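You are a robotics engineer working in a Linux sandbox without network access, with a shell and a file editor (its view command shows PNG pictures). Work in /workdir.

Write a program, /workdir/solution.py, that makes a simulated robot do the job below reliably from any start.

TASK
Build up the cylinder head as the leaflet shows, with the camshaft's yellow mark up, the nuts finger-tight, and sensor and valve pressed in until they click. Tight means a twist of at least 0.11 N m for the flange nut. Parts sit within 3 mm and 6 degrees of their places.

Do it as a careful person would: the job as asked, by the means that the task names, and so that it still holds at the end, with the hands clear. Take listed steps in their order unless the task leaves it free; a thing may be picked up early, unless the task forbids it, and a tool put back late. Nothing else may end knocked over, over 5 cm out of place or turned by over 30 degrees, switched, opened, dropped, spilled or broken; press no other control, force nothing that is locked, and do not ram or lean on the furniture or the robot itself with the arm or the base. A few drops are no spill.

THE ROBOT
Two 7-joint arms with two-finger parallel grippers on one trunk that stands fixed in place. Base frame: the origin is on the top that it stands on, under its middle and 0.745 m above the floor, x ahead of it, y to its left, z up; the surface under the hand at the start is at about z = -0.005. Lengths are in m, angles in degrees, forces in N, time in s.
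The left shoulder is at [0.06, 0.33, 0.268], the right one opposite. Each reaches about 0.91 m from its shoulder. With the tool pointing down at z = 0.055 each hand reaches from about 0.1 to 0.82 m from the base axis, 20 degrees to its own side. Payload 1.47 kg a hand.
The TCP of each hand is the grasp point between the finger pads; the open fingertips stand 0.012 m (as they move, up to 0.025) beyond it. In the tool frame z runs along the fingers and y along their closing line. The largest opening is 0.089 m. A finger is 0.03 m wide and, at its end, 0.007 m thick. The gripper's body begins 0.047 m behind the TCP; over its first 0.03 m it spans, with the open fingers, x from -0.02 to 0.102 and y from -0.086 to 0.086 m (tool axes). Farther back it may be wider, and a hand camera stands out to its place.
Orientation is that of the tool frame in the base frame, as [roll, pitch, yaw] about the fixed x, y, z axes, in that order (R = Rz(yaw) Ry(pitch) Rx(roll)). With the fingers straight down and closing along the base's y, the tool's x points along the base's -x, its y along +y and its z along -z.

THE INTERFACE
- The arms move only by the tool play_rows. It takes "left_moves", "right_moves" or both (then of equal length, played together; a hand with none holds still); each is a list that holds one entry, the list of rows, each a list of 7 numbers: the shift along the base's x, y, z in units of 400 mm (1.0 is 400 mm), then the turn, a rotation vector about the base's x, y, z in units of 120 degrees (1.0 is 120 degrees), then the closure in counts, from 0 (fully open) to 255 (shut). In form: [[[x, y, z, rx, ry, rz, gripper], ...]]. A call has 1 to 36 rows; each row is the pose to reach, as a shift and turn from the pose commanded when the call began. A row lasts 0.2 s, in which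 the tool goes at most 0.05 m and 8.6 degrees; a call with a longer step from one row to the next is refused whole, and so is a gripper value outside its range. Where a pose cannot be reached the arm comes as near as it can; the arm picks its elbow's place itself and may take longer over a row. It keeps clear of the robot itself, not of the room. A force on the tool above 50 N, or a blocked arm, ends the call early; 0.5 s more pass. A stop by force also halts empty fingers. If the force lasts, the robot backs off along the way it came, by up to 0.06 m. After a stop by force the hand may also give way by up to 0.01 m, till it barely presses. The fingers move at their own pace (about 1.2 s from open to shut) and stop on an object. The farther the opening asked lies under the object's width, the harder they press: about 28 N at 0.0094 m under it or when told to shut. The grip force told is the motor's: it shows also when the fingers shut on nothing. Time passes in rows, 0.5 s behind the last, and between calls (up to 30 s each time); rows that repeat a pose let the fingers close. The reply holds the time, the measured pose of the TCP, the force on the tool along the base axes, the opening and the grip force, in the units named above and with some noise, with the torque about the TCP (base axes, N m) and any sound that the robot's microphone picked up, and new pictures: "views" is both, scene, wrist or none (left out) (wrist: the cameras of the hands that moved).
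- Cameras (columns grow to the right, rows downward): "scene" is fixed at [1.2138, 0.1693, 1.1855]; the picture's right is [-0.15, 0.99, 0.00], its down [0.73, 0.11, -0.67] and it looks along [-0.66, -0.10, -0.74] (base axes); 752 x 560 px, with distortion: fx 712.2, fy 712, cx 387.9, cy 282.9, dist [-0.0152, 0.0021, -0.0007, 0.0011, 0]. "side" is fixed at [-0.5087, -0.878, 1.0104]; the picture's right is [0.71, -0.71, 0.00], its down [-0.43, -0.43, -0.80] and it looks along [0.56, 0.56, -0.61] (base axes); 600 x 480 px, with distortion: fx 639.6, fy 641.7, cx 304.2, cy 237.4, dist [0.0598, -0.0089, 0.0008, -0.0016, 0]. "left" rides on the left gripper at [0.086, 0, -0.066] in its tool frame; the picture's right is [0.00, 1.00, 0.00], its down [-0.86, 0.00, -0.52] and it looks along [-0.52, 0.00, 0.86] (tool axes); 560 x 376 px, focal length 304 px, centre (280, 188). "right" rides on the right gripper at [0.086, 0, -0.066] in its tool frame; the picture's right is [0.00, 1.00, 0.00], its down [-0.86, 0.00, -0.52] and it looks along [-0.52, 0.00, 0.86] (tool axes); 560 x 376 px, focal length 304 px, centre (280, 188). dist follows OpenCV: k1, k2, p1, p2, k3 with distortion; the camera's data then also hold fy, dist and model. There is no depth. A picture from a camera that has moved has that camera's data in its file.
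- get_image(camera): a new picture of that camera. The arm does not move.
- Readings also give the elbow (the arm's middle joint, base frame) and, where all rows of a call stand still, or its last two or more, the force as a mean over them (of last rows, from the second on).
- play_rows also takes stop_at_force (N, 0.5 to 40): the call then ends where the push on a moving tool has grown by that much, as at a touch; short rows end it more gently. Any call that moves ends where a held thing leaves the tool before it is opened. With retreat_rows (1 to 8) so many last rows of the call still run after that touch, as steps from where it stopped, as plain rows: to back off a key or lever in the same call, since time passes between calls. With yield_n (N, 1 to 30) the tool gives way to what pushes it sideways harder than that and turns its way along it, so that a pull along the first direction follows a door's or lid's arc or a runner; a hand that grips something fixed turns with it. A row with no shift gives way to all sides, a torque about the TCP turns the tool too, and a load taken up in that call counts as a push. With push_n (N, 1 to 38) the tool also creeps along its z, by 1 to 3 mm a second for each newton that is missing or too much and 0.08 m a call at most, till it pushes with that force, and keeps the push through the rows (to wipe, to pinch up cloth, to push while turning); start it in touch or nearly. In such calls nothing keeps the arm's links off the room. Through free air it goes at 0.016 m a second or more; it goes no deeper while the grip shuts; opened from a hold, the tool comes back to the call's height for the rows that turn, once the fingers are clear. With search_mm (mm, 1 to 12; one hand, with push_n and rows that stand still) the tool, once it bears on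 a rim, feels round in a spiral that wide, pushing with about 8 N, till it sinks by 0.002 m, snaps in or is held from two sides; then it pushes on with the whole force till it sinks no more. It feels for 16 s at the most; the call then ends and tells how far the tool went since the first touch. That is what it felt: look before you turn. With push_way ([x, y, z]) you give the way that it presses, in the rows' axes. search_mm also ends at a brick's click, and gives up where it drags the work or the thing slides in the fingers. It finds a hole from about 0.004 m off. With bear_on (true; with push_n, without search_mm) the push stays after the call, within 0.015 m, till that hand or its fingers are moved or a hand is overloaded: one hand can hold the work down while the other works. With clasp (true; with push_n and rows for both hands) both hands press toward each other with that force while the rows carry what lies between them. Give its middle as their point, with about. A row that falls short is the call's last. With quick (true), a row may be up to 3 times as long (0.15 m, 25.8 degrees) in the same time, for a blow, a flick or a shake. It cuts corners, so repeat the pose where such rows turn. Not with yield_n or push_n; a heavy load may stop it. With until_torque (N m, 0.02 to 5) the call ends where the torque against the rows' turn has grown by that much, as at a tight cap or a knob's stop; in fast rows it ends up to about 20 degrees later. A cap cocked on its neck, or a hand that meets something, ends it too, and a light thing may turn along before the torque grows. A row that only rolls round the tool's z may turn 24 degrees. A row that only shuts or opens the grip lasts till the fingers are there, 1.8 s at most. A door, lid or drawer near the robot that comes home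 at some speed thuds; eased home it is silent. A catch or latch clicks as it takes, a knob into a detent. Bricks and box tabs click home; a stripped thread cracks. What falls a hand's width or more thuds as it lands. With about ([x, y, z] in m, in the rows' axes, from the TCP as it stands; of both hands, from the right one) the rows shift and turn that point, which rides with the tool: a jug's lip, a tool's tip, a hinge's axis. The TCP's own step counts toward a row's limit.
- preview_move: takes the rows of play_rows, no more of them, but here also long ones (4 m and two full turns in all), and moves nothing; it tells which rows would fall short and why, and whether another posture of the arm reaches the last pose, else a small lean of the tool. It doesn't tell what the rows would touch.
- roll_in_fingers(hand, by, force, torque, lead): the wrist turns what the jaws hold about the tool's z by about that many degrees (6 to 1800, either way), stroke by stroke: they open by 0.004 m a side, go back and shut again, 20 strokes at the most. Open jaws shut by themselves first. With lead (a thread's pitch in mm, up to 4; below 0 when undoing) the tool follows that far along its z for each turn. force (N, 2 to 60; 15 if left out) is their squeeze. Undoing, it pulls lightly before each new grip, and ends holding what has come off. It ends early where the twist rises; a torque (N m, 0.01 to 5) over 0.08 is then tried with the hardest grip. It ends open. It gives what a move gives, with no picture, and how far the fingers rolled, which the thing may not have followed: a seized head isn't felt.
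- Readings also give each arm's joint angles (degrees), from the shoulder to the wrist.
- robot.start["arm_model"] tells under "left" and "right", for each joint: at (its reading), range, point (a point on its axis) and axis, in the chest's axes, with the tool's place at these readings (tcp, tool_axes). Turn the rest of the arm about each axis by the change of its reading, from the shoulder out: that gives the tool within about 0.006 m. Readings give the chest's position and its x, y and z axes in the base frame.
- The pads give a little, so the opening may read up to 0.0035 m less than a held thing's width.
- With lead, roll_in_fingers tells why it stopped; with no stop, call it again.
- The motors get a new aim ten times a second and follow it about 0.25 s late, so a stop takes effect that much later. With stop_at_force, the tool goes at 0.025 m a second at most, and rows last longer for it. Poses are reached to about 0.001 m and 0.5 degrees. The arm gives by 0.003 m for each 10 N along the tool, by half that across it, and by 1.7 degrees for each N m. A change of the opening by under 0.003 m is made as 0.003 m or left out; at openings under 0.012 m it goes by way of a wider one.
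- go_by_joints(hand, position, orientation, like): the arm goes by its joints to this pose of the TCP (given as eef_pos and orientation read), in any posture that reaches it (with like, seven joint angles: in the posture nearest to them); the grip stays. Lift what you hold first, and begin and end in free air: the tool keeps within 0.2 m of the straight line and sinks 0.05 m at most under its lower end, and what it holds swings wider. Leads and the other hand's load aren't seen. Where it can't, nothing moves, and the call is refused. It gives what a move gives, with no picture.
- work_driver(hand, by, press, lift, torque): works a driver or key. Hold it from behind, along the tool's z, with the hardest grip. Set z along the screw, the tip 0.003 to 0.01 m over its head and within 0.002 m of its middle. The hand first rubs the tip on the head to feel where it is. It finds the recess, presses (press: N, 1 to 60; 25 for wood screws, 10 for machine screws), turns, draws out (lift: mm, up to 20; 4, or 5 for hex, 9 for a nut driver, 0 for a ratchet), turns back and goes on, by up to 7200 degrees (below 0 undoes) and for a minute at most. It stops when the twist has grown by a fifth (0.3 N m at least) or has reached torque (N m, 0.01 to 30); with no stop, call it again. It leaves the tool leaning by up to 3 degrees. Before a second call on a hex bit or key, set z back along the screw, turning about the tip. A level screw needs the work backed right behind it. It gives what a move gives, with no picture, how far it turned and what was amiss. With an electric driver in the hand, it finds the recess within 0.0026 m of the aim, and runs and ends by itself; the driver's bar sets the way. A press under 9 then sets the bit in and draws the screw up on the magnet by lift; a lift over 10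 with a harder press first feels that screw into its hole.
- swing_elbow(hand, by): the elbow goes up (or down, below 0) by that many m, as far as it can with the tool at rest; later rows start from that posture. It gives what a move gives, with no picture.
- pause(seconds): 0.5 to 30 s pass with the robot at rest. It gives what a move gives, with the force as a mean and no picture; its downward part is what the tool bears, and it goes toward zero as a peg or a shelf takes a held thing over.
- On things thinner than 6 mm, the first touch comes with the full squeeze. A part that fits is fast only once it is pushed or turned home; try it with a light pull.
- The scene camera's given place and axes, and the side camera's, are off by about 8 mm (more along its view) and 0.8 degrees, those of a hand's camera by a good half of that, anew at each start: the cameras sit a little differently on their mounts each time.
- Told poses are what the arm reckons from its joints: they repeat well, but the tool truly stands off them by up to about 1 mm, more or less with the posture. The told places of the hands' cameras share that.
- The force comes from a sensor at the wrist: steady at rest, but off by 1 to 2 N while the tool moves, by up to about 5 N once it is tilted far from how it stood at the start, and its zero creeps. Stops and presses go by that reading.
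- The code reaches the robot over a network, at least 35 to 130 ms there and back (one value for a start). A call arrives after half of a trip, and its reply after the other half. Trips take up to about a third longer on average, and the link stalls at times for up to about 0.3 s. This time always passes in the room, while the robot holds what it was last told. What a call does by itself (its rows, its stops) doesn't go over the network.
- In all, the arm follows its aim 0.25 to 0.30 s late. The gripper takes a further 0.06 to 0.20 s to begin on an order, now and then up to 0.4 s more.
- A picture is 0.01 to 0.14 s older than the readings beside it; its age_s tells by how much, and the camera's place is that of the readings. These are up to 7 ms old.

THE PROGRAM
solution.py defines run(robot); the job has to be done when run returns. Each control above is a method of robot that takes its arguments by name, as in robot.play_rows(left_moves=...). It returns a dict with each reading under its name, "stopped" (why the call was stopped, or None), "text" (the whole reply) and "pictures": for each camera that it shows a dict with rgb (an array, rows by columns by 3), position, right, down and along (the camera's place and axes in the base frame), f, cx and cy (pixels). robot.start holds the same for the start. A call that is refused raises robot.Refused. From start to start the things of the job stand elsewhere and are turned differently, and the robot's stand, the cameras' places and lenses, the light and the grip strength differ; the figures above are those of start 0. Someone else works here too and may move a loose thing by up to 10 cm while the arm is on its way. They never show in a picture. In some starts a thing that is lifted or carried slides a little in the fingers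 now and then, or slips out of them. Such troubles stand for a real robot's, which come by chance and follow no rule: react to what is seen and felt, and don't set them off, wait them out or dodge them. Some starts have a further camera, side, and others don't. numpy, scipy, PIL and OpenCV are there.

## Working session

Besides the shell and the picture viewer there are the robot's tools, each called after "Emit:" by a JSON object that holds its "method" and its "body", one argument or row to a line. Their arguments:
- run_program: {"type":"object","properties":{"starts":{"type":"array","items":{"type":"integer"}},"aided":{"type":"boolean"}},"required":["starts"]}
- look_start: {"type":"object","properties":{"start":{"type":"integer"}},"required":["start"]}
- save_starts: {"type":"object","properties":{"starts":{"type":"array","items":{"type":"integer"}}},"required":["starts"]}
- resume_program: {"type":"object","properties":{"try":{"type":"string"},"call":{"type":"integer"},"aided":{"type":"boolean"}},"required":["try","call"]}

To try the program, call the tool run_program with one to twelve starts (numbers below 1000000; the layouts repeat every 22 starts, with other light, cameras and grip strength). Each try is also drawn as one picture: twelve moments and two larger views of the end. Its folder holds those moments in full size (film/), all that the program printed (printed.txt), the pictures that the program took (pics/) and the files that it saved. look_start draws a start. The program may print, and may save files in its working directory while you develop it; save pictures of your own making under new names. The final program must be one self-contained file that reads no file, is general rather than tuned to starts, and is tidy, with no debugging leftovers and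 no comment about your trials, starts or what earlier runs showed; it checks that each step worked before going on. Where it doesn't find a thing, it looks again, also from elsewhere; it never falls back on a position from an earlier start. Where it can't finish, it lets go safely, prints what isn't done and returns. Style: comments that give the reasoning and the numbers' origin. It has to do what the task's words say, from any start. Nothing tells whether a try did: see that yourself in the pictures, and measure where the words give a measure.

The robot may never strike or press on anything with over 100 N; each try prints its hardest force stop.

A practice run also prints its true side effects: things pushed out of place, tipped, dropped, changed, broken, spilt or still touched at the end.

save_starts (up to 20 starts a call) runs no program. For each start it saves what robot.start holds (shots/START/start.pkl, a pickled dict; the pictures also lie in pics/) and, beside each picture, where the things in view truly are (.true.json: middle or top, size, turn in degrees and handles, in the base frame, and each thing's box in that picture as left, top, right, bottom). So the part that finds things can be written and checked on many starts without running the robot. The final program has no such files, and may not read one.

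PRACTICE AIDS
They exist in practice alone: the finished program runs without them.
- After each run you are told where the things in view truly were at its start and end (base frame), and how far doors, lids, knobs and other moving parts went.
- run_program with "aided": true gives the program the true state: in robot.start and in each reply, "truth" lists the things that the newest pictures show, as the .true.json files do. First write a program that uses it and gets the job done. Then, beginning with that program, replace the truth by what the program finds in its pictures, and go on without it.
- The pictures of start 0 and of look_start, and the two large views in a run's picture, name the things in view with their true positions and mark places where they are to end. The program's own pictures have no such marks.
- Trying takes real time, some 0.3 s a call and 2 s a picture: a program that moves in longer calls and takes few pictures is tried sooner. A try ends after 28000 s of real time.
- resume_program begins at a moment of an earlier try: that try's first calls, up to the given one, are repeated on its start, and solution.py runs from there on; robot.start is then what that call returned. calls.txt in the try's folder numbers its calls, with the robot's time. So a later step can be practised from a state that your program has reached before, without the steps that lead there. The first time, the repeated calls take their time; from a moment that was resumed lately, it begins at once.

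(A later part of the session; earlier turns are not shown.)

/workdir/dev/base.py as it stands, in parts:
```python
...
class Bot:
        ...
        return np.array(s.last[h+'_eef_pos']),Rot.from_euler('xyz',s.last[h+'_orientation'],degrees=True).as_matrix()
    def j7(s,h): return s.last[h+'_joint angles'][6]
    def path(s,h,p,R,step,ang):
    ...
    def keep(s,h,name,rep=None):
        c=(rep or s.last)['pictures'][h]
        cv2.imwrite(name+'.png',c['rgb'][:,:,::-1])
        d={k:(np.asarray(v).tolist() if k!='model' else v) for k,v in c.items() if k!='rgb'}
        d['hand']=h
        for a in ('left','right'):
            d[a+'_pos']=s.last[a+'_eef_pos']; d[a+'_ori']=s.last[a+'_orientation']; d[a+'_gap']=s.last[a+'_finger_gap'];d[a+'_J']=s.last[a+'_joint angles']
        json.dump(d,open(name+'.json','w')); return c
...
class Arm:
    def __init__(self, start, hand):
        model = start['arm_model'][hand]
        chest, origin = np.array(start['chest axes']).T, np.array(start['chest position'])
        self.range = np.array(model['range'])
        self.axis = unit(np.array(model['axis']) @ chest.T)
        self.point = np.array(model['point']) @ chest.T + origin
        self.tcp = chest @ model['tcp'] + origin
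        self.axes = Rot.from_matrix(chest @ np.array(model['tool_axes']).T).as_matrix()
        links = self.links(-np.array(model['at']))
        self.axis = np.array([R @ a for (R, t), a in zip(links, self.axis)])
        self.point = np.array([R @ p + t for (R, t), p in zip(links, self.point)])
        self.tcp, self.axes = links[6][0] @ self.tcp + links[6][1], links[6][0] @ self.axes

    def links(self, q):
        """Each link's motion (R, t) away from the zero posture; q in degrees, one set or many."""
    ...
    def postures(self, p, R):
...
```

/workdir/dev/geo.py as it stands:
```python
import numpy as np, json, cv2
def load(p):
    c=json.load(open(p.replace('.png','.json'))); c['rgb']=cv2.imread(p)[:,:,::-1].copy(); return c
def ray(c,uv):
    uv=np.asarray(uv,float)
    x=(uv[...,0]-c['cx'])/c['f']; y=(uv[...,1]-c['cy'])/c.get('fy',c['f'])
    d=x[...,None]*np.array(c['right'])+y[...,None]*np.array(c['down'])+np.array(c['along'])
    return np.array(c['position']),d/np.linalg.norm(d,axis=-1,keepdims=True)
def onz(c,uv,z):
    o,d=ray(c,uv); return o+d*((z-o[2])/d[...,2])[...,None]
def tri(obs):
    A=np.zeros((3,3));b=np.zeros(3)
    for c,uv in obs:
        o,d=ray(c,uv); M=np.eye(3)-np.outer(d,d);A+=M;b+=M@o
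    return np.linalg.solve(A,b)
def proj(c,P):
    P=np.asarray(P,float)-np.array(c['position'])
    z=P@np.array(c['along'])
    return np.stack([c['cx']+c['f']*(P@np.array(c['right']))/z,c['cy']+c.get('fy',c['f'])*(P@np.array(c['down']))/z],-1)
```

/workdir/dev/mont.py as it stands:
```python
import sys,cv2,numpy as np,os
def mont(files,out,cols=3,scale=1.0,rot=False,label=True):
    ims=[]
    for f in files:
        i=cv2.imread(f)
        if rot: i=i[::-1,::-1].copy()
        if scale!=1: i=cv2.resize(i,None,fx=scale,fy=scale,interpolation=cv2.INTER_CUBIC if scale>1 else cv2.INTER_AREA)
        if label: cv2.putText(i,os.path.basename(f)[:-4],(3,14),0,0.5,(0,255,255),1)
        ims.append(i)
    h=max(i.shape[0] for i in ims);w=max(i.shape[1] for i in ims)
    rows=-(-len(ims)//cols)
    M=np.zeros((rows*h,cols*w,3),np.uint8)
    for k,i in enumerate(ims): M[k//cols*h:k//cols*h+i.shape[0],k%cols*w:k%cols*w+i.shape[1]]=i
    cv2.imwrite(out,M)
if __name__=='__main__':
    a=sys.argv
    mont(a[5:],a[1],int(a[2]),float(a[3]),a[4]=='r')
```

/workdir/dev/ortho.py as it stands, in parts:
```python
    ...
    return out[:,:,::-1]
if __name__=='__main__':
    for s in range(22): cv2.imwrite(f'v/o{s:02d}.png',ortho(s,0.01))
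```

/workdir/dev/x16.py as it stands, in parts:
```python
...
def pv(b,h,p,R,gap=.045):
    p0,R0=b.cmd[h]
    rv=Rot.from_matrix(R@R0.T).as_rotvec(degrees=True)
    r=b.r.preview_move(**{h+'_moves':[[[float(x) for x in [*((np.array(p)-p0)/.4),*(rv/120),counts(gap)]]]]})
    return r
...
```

View /workdir/v/m.png

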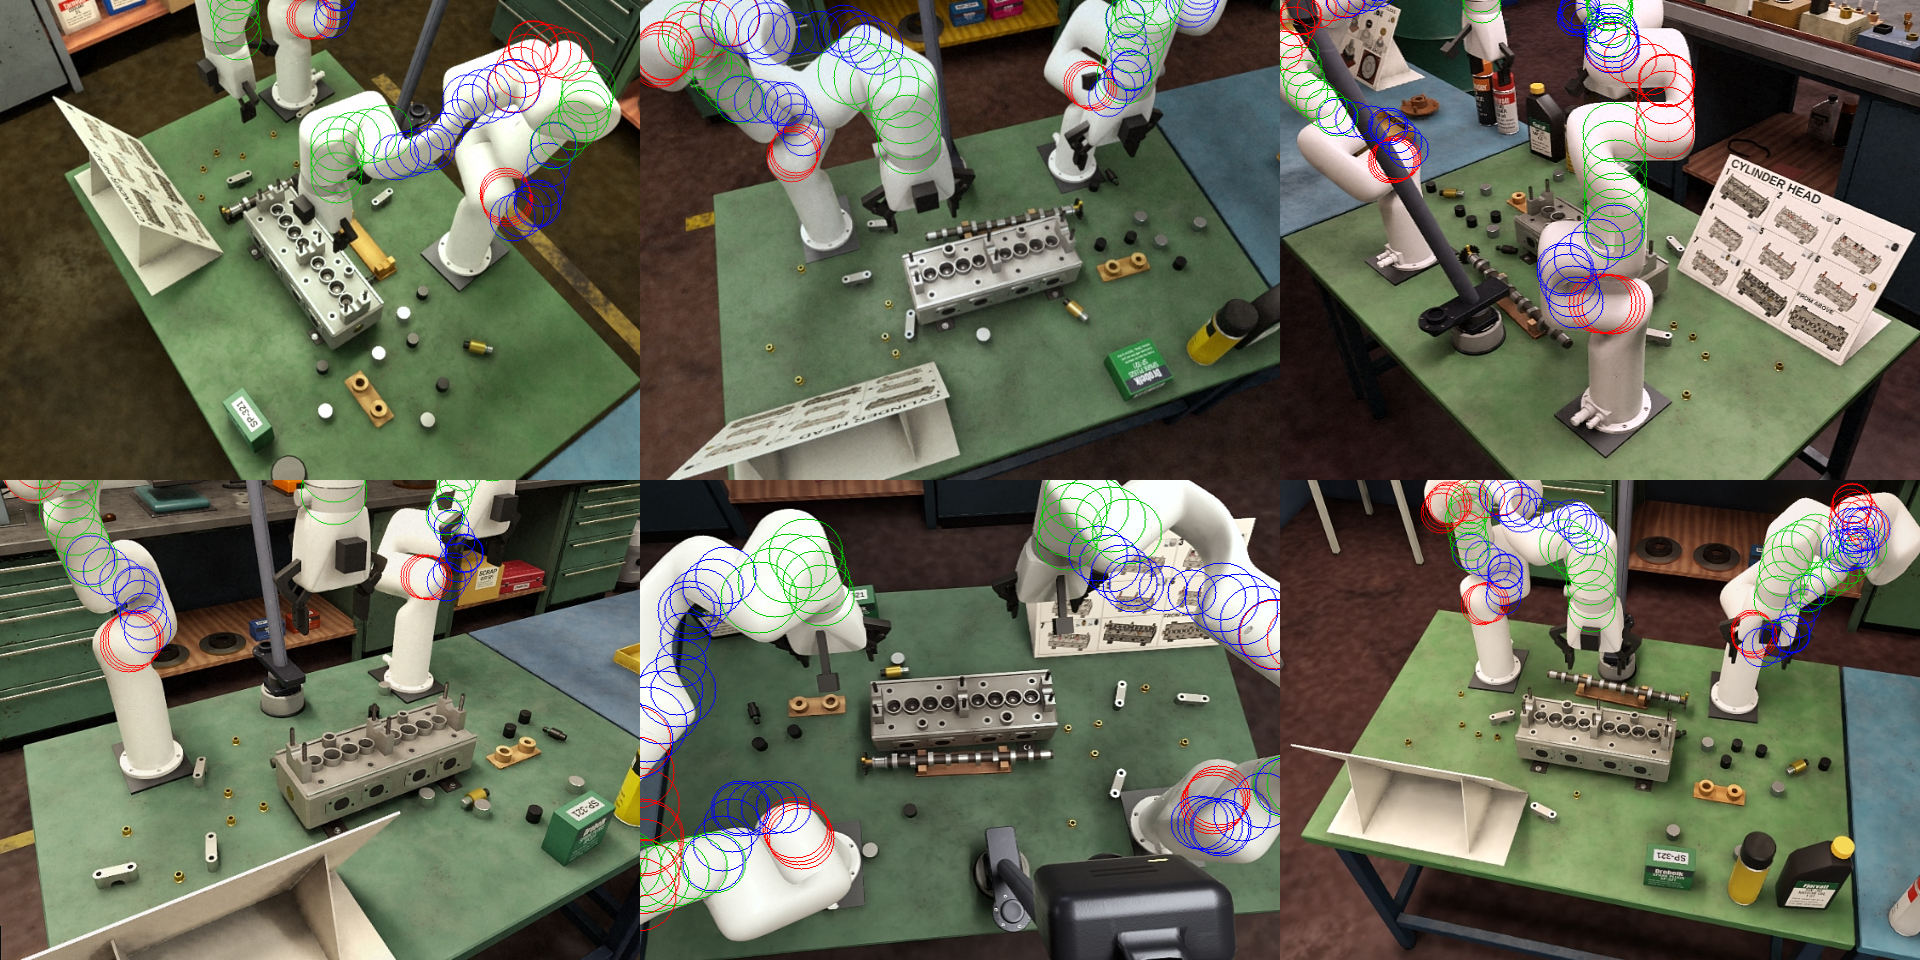

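```bash
cd /workdir && cat > dev/body.py <<'E'
exec(open('/workdir/dev/base.py').read())
# link index, from, to (mm, zero posture, relative to the shoulder), radius
LINKS=[(0,(0,0,0),(0,20,0),50),
 (1,(0,68,0),(0,68,90),46),(1,(0,68,90),(0,0,150),42),(2,(0,0,150),(0,0,230),45),(2,(0,0,230),(52,0,293),45),
 (3,(52,-65,293),(-10,-65,345),44),(3,(-10,-65,345),(-25,0,410),40),(4,(-25,0,410),(-25,0,490),42),(4,(-25,0,490),(-25,-60,560),26),(4,(-25,-60,560),(-25,-55,636),32),
 (5,(-25,-20,636),(-101,0,636),42),(5,(-101,0,636),(-101,0,720),42)]
FIX=[((-15,0,100),(-15,0,900),18),((0,0,0),(0,0,40),55),((30,0,85),(-70,0,85),30),((60,330,0),(60,330,268),46),((60,-330,0),(60,-330,268),46)]
def spheres(arm,q,LINKS=LINKS):
    L=arm.links(q); out=[];rr=[]
    for k,a,b,r in LINKS:
        P=np.linspace(a,b,4)/1000*[1,-np.sign(arm.point[1][1]),1]+arm.point[1]
        R,t=L[k]; out.append(P@np.swapaxes(R,-1,-2)+t[...,None,:]); rr+=[r/1000]*4
    return np.concatenate(out,-2),np.array(rr)
if __name__=='__main__':
    import sys; sys.path.insert(0,'dev'); from geo import *
    ims=[]
    for s,cam in ((16,'scene'),(17,'scene'),(0,'side'),(3,'scene'),(3,'side'),(0,'scene')):
        st=pickle.load(open(f'shots/{s}/start.pkl','rb')); c=st['pictures'][cam]; im=c['rgb'][:,:,::-1].copy()
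        for h in ('left','right',None):
            if h: P,r=spheres(Arm(st,h),np.array(st[h+'_joint angles']))
            else: P=np.concatenate([np.linspace(a,b,6) for a,b,r in FIX])/1000; r=np.repeat([f[2] for f in FIX],6)/1000
            uv=proj(c,P); z=(P-c['position'])@np.array(c['along'])
            for k,(u,rr) in enumerate(zip(uv,r*c['f']/z)): cv2.circle(im,tuple(map(int,u)),int(abs(rr)),[(0,0,255),(255,0,0),(0,200,0)][LINKS[k//4][0]%3] if h else (0,255,255),1)
        ims.append(cv2.resize(im,(640,480)))
    cv2.imwrite('v/m.png',np.vstack([np.hstack(ims[:3]),np.hstack(ims[3:])]))
E
python dev/body.py
```

```text
(no output)
```

View /workdir/v/m.png

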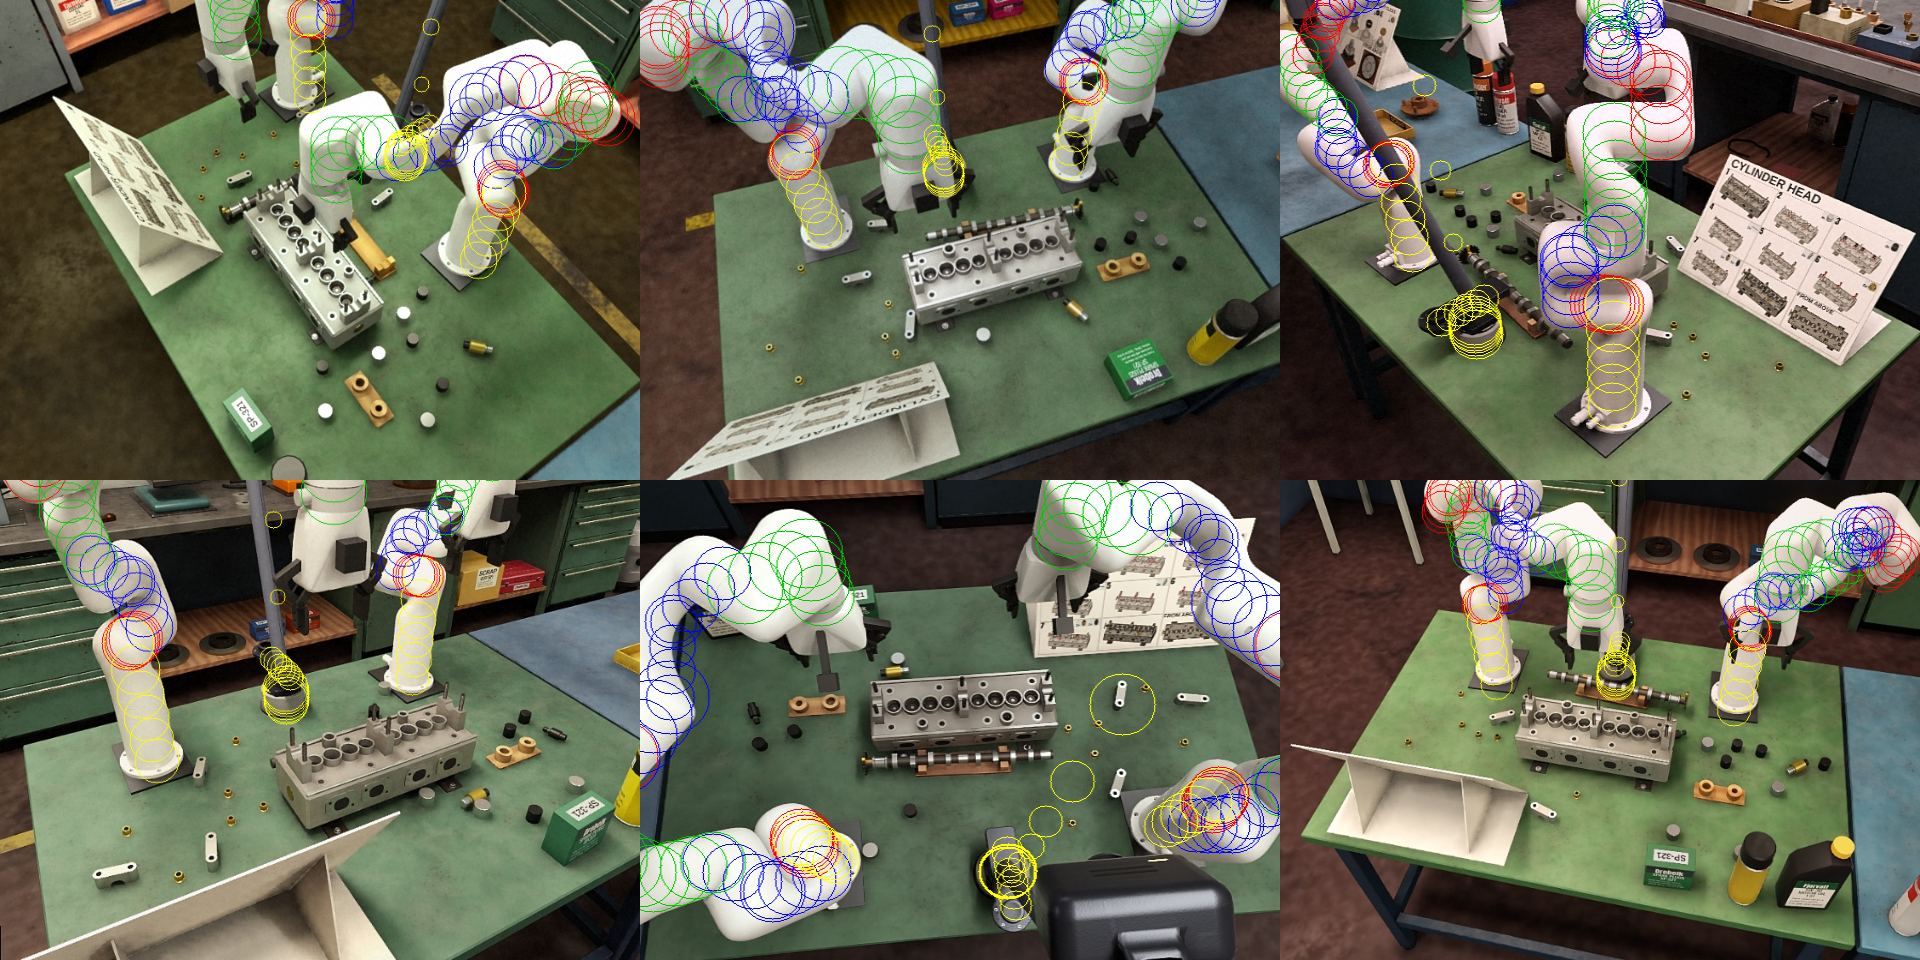

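```bash
cd /workdir && cat > dev/fitbody.py <<'E'
import sys,glob; sys.path.insert(0,'dev')
from body import *
st=pickle.load(open('shots/3/start.pkl','rb')); A={h:Arm(st,h) for h in ('left','right')}
D=sum((pickle.load(open(f,'rb')) for f in glob.glob('runs/022_*/pv.pkl')),[])
pickle.dump(D,open('dev/pv.pkl','wb'))
def seg(P,a,b):
    a=np.array(a)/1000;b=np.array(b)/1000;d=b-a;t=np.clip((P-a)@d/(d@d),0,1);return np.linalg.norm(P-a-t[...,None]*d,axis=-1)
FIX=[((0,0,100),(-200,0,900),18),((0,0,0),(0,0,40),55),((50,0,85),(-70,0,85),28),((60,330,0),(60,330,268),46),((60,-330,0),(60,-330,268),46)]
HAND=np.array([(0,0,-95,48),(0,0,-160,42),(0,45,-45,25),(0,-45,-45,25),(0,30,5,16),(0,-30,5,16),(92,0,-82,22)])/1000
F=[];Y=[]
for h,p,R,t,ql,qr in D:
    y='every row' in t or 'another posture' in t
    q=A[h].postures(p,R)
    if not len(q): 
        if y: print('no ik but ok')
        continue
    q=q[::2]
    S,r=spheres(A[h],q)
    Hp=p+HAND[:,:3]@R.T
    hf=np.array([seg(Hp,a,b)-rr/1000-HAND[:,3] for a,b,rr in FIX])
    o='right' if h=='left' else 'left'
    So,ro=spheres(A[o],np.array(qr if o=='right' else ql))
    Sd=np.concatenate([S[:,28:],np.broadcast_to(Hp,(len(q),7,3))],1); rd=np.r_[r[28:],HAND[:,3]]
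    af=np.array([(seg(S[:,12:],a,b)-rr/1000-r[12:]).min(1) for a,b,rr in FIX]).T
    own=(np.linalg.norm(Sd[:,:,None]-S[:,None,:12],axis=-1)-rd[:,None]-r[:12])
    oth=(np.linalg.norm(Sd[:,:,None]-So[None,None],axis=-1)-rd[:,None]-ro).min((1,2))
    F.append((hf,np.c_[af[:,:3].min(1),af[:,3 if h=='left' else 4],af[:,4 if h=='left' else 3],own[:,:12].min((1,2)),own[:,12:].min((1,2)),oth],h,p,q)); Y.append(y)
pickle.dump((F,Y),open('v/F.pkl','wb'))
E
time python dev/fitbody.py; cat > dev/fb2.py <<'E'
import pickle,numpy as np
np.set_printoptions(precision=4,suppress=True,linewidth=150)
F,Y=pickle.load(open('v/F.pkl','rb')); Y=np.array(Y); print(len(Y),Y.mean())
HF=np.array([np.r_[f[0][:3].min(0),f[0][3 if f[2]=='left' else 4],f[0][4 if f[2]=='left' else 3]] for f in F])
idx=np.cumsum([0]+[len(f[1]) for f in F])[:-1]; AF=np.concatenate([f[1] for f in F])
def score(m): return np.minimum((HF-m[:21]).min(1),np.maximum.reduceat((AF-m[21:]).min(1),idx))
def loss(m): return np.log1p(np.exp(np.clip(-score(m)*(2*Y-1)/.002,-30,6))).mean()
for t in (0,.005,.01,.015,.02,.025,.03):
    s=score(np.full(27,t))>0; print(t,'false ok',(s&~Y).sum(),'missed',(~s&Y).sum())
m=np.full(27,.012)
for step in (.008,.008,.004,.004,.002,.002):
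    for k in range(27):
        c=[m+np.eye(27)[k]*d*step for d in (0,-1,1)]; m=min(c,key=loss)
print(m[:21].reshape(3,7),m[21:]); s=score(m)>0; print('false ok',(s&~Y).sum(),'missed',(~s&Y).sum())
for d in (.003,.006,.01): s=score(m)>d; print(d,'false ok',(s&~Y).sum(),'missed',(~s&Y).sum())
E
time python dev/fb2.py
```

```text
no ik but ok
3001 0.5068310563145618
0 false ok 359 missed 80
0.005 false ok 299 missed 108
0.01 false ok 228 missed 137
0.015 false ok 157 missed 169
0.02 false ok 97 missed 202
0.025 false ok 58 missed 256
0.03 false ok 37 missed 336
[[-0.016  0.004 -0.006 -0.014 -0.016 -0.002 -0.016]
 [ 0.03   0.03   0.028  0.026  0.028  0.004  0.018]
 [ 0.034  0.036  0.032  0.032  0.004  0.012  0.012]] [-0.002  0.022  0.024  0.022  0.026  0.018]
false ok 75 missed 75
0.003 false ok 49 missed 107
0.006 false ok 32 missed 162
0.01 false ok 19 missed 227
real	0m14.634s
user	0m14.558s
sys	0m0.272s

real	0m3.986s
user	0m4.058s
sys	0m0.028s
```

```bash
cd /workdir
cat > dev/t1.py <<'E'
import sys; sys.path.insert(0,'dev')
from geo import *
rows=[]
for f in ('11/v04','20/v04','20/v14','6/v14'):
    c=load(f'survey/{f}.png'); im=cv2.GaussianBlur(c['rgb'].astype(np.float32),(0,0),.8)
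    L=np.log(im+4); g=L[...,1]-(L[...,0]+L[...,2])/2; w=L[...,0]-L[...,2]; gr=L[...,1]-L[...,0]
    sh=lambda a:cv2.applyColorMap(np.clip(a,0,255).astype(np.uint8),cv2.COLORMAP_TURBO)
    print(f,np.median(g),np.median(w),np.median(gr))
    rows.append(np.hstack([c['rgb'][...,::-1],sh(128+g*600),sh(128+gr*400)]))
cv2.imwrite('v/m.png',np.vstack(rows))
E
python dev/t1.py
```

```text
11/v04 0.09483051 0.048746824 0.09922576
20/v04 0.08372402 -0.035051823 0.10288024
20/v14 -0.0049940348 0.1963582 -0.13639307
6/v14 0.11446309 0.1507318 0.00041890144
```

View /workdir/v/m.png

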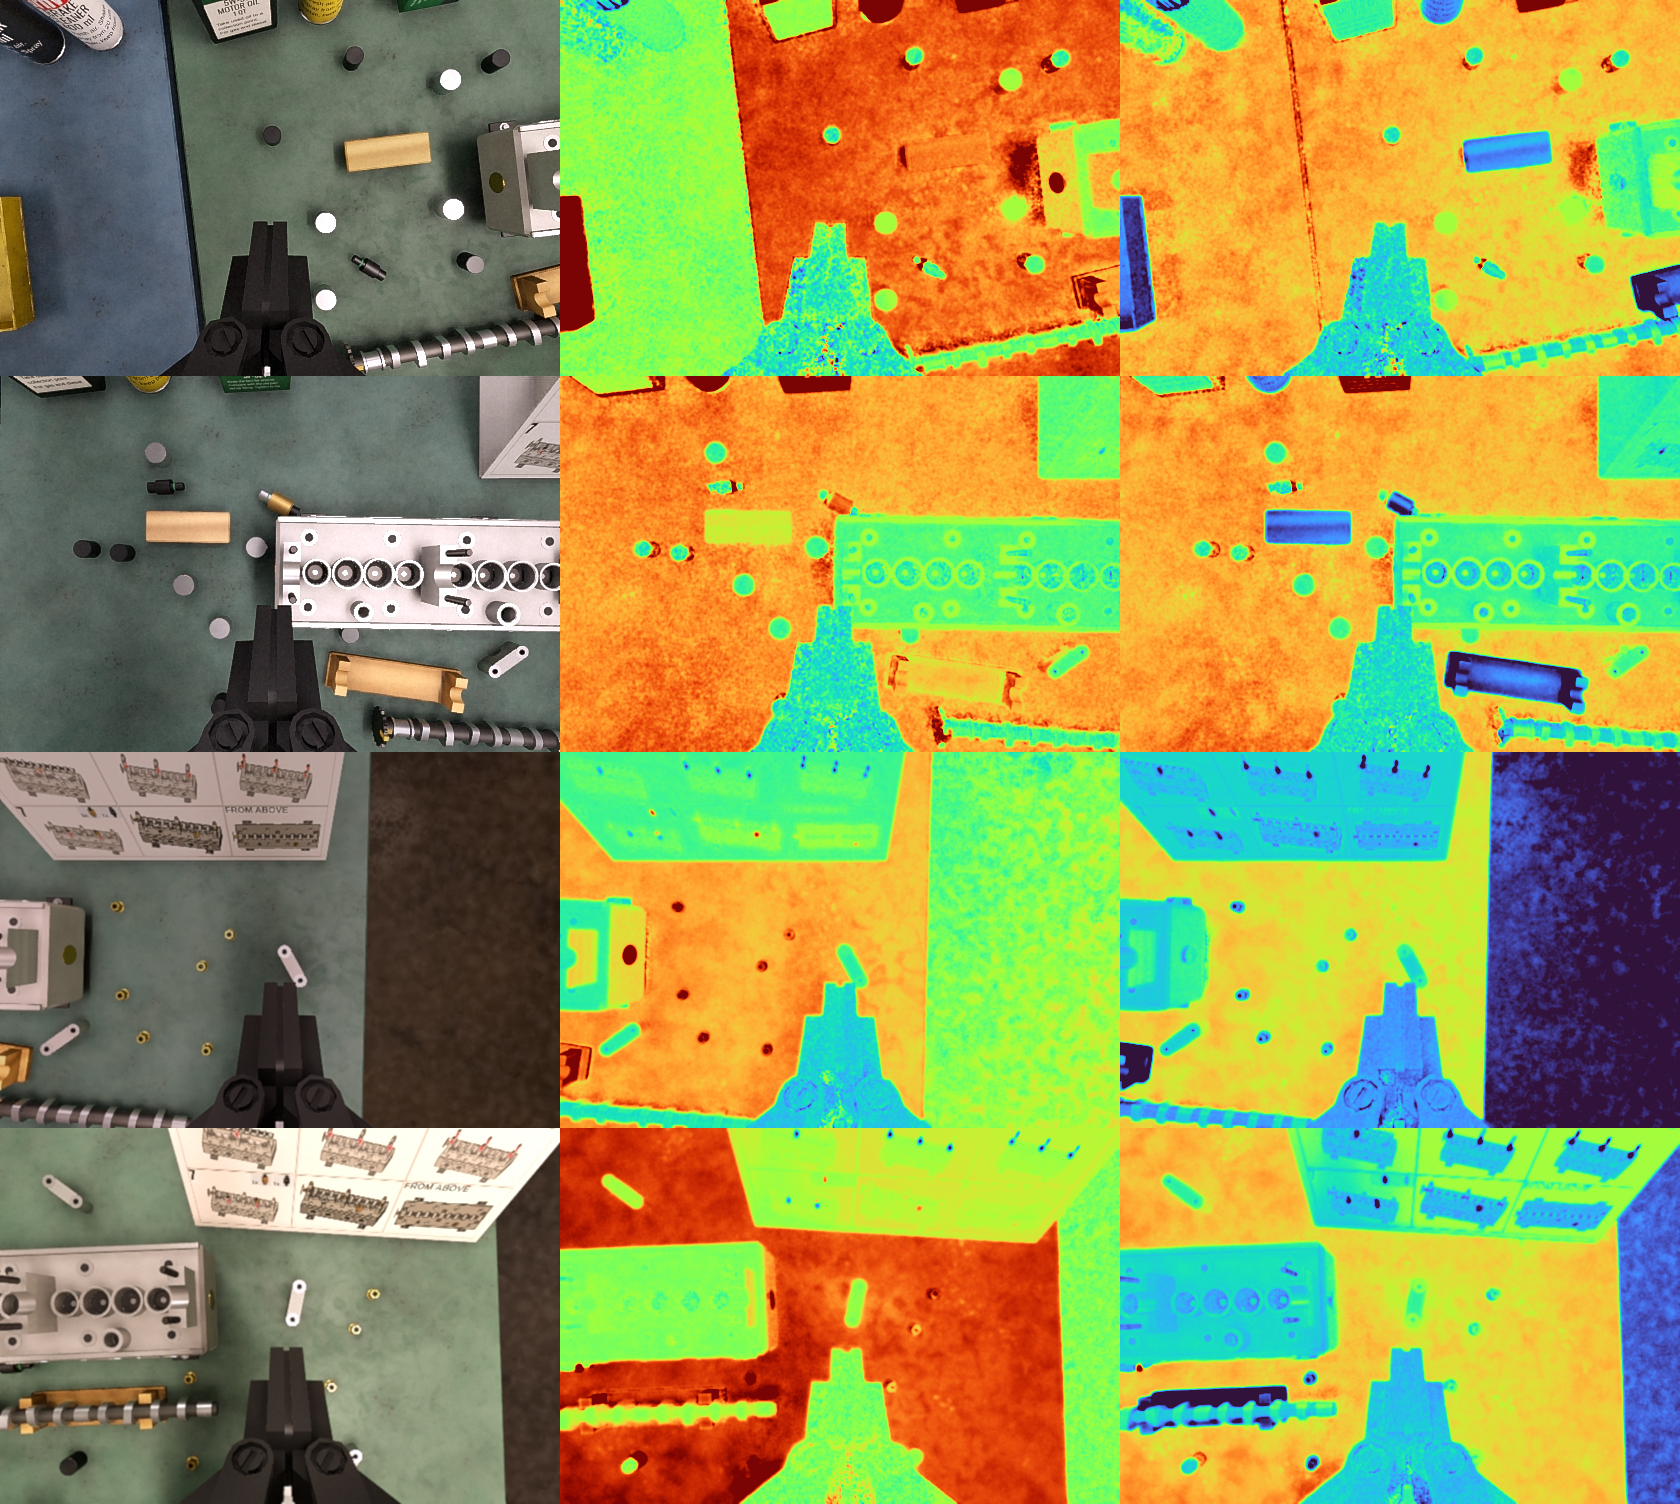

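```bash
cd /workdir && ls runs/005_start0 runs/009_start0 runs/010_start0 runs/011_start0 runs/012_start0 runs/013_start0 runs/014_start0 runs/006_start0 runs/007_start0| grep -v json | tr '\n' ' '; cat dev/ba.py | head -60
```

```text
runs/005_start0: calls.txt film.png g0.png g120.png g170.png g210.png g255.png g60.png k001_right.png k002_right.png k003_right.png k004_right.png k005_right.png k006_right.png k007_right.png k008_right.png k009_right.png k010_right.png k011_right.png k012_left.png k013_left.png k014_left.png k015_left.png k016_left.png k017_left.png k018_left.png k019_left.png k020_left.png k021_left.png k022_left.png k023_right.png k024_right.png k025_right.png k026_right.png k027_right.png printed.txt solution.py  runs/006_start0: above0.png above3.png after0.png after1.png after2.png after3.png after4.png after5.png after6.png all.png calls.txt film.png printed.txt solution.py  runs/007_start0: calls.txt end.png film.png printed.txt solution.py  runs/009_start0: calls.txt cam0.0475_0.png cam0.0475_0b.png film.png printed.txt solution.py  runs/010_start0: above.png after.png calls.txt end1.png film.png near.png over.png printed.txt side1.png solution.py top1.png top2.png touch.png  runs/011_start0: calls.txt cap0_above.png cap0_after.png cap0_held.png cap0_over.png cap0_touch.png cap1_above.png cap1_after.png cap1_held.png cap1_over.png cap1_touch.png cap2_above.png cap2_after.png cap2_held.png cap2_over.png cap2_touch.png film.png nut0.png nut1.png printed.txt solution.py  runs/012_start0: calls.txt cap0_above.png cap0_after.png cap0_held.png cap0_over.png cap0_touch.png cap1_above.png cap1_after.png cap1_held.png cap1_over.png cap1_touch.png cap2_above.png cap2_after.png cap2_held.png cap2_over.png cap2_touch.png film.png printed.txt solution.py  runs/013_start0: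 calls.txt film.png nut0_above.png nut0_after.png nut0_held.png nut0_over.png nut0_roll0.png nut0_roll1.png nut0_roll2.png nut0_touch.png nut1_above.png nut1_after.png nut1_held.png nut1_over.png nut1_roll0.png nut1_roll1.png nut1_roll2.png nut1_roll3.png nut1_touch.png printed.txt solution.py  runs/014_start0: calls.txt film.png printed.txt s129.png s219.png solution.py v27.png v297.png import sys; sys.path.insert(0,'/workdir/dev')
from geo import *
import glob,pickle
from scipy.spatial.transform import Rotation as Rot
from scipy.optimize import least_squares
from scipy import ndimage as ni
np.set_printoptions(precision=4,suppress=True,linewidth=150)
def fix(c,e):
    A=np.array([c['right'],c['down'],c['along']]).T
    U,_,V=np.linalg.svd(A);A=U@V
    B=A@Rot.from_rotvec(e[3:6]).as_matrix()
    d=dict(c);d['position']=np.array(c['position'])+A@e[:3];d['right'],d['down'],d['along']=B.T
    if len(e)>6: d['f']=c['f']*(1+e[6]); d['cx']=c['cx']+e[7]; d['cy']=c['cy']+e[8]
    return d
def patch(c,ctr,half,res,img=None):
    g=np.arange(-half,half+1e-9,res);X,Y=np.meshgrid(g,g,indexing='ij')
    uv=proj(c,np.stack([X+ctr[0],Y+ctr[1],0*X+ctr[2]],-1)).astype(np.float32)
    img=c['rgb'].astype(np.float32).mean(2) if img is None else img
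    return cv2.remap(img,uv[...,0],uv[...,1],cv2.INTER_LINEAR,borderValue=0),g
def disc(c,ctr,rad=0.0045,search=0.008):
    res=0.00025
    P,g=patch(c,ctr,search+0.009,res)
    k=np.arange(-32,33)*res;r=np.hypot(*np.meshgrid(k,k))
    T=np.clip((r-rad)/0.0008,-1,1).astype(np.float32);M=(r<0.008).astype(np.float32)
    S=np.nan_to_num(cv2.matchTemplate(P,T,cv2.TM_CCOEFF_NORMED,mask=M),posinf=0,neginf=0)
    i,j=np.unravel_index(S.argmax(),S.shape)
    if min(i,j)==0 or max(i,j)==S.shape[0]-1: return None,0
    s=lambda a,b,c_:0.5*(a-c_)/(a-2*b+c_)
    di=s(*S[i-1:i+2,j]);dj=s(*S[i,j-1:j+2])
    return proj(c,[ctr[0]+g[0]+(i+32+di)*res,ctr[1]+g[0]+(j+32+dj)*res,ctr[2]]),S.max()
if __name__=='__main__':
    V=[load(f) for f in sorted(glob.glob('/workdir/runs/005_start0/k0*.png'))[:22]]
    a=np.radians(-2.7);R=np.array([[np.cos(a),-np.sin(a),0],[np.sin(a),np.cos(a),0],[0,0,1]])
    P=np.array([[x,y,0] for x in(-.042,.042) for y in(-.143,-.044,.044,.143)])@R.T+[.308,-.011,.094]
    E={h:np.zeros(6) for h in('left','right')}
    for it in range(3):
        obs=[]
        for n,c in enumerate(V):
            for k,p in enumerate(P):
                uv,s=disc(fix(c,E[c['hand']]),p,search=0.009 if it==0 else 0.003)
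                if s>0.85: obs.append((n,k,uv))
        def res(x):
            e={'left':x[:6],'right':x[6:12]};Q=x[12:].reshape(-1,3)
            C=[fix(c,e[c['hand']]) for c in V]
            return np.concatenate([proj(C[n],Q[k])-uv for n,k,uv in obs]+[x[:12]*10])
        s=least_squares(res,np.r_[E['left'],E['right'],P.ravel()],loss='soft_l1',f_scale=0.5,x_scale=0.001)
        E={'left':s.x[:6],'right':s.x[6:12]};P=s.x[12:].reshape(-1,3)
        print(len(obs),np.sqrt(np.mean(s.fun**2)),E)
    print(P)
    r=s.fun[:-12].reshape(-1,2)
    for n in range(len(V)):
        m=[i for i,o in enumerate(obs) if o[0]==n]; print(n,len(m),r[m].mean(0),r[m].std(0))
    ctr=P.mean(0); yaw=np.arctan2(-(P[3,0]+P[7,0]-P[0,0]-P[4,0]),P[3,1]+P[7,1]-P[0,1]-P[4,1])
    R=Rot.from_euler('z',yaw).as_matrix(); print(ctr,np.degrees(yaw));print((P-ctr)@R)
    pickle.dump((E,ctr,yaw),open('/workdir/dev/ba0.pkl','wb'))
```

```bash
cd /workdir && python dev/mont.py v/m.png 3 1.15 n runs/010_start0/{above,near,top1,side1,end1}.png runs/012_start0/cap0_above.png runs/013_start0/nut0_above.png runs/014_start0/{s129,v27}.png runs/005_start0/g{0,120,210}.png
```

```text
(no output)
```

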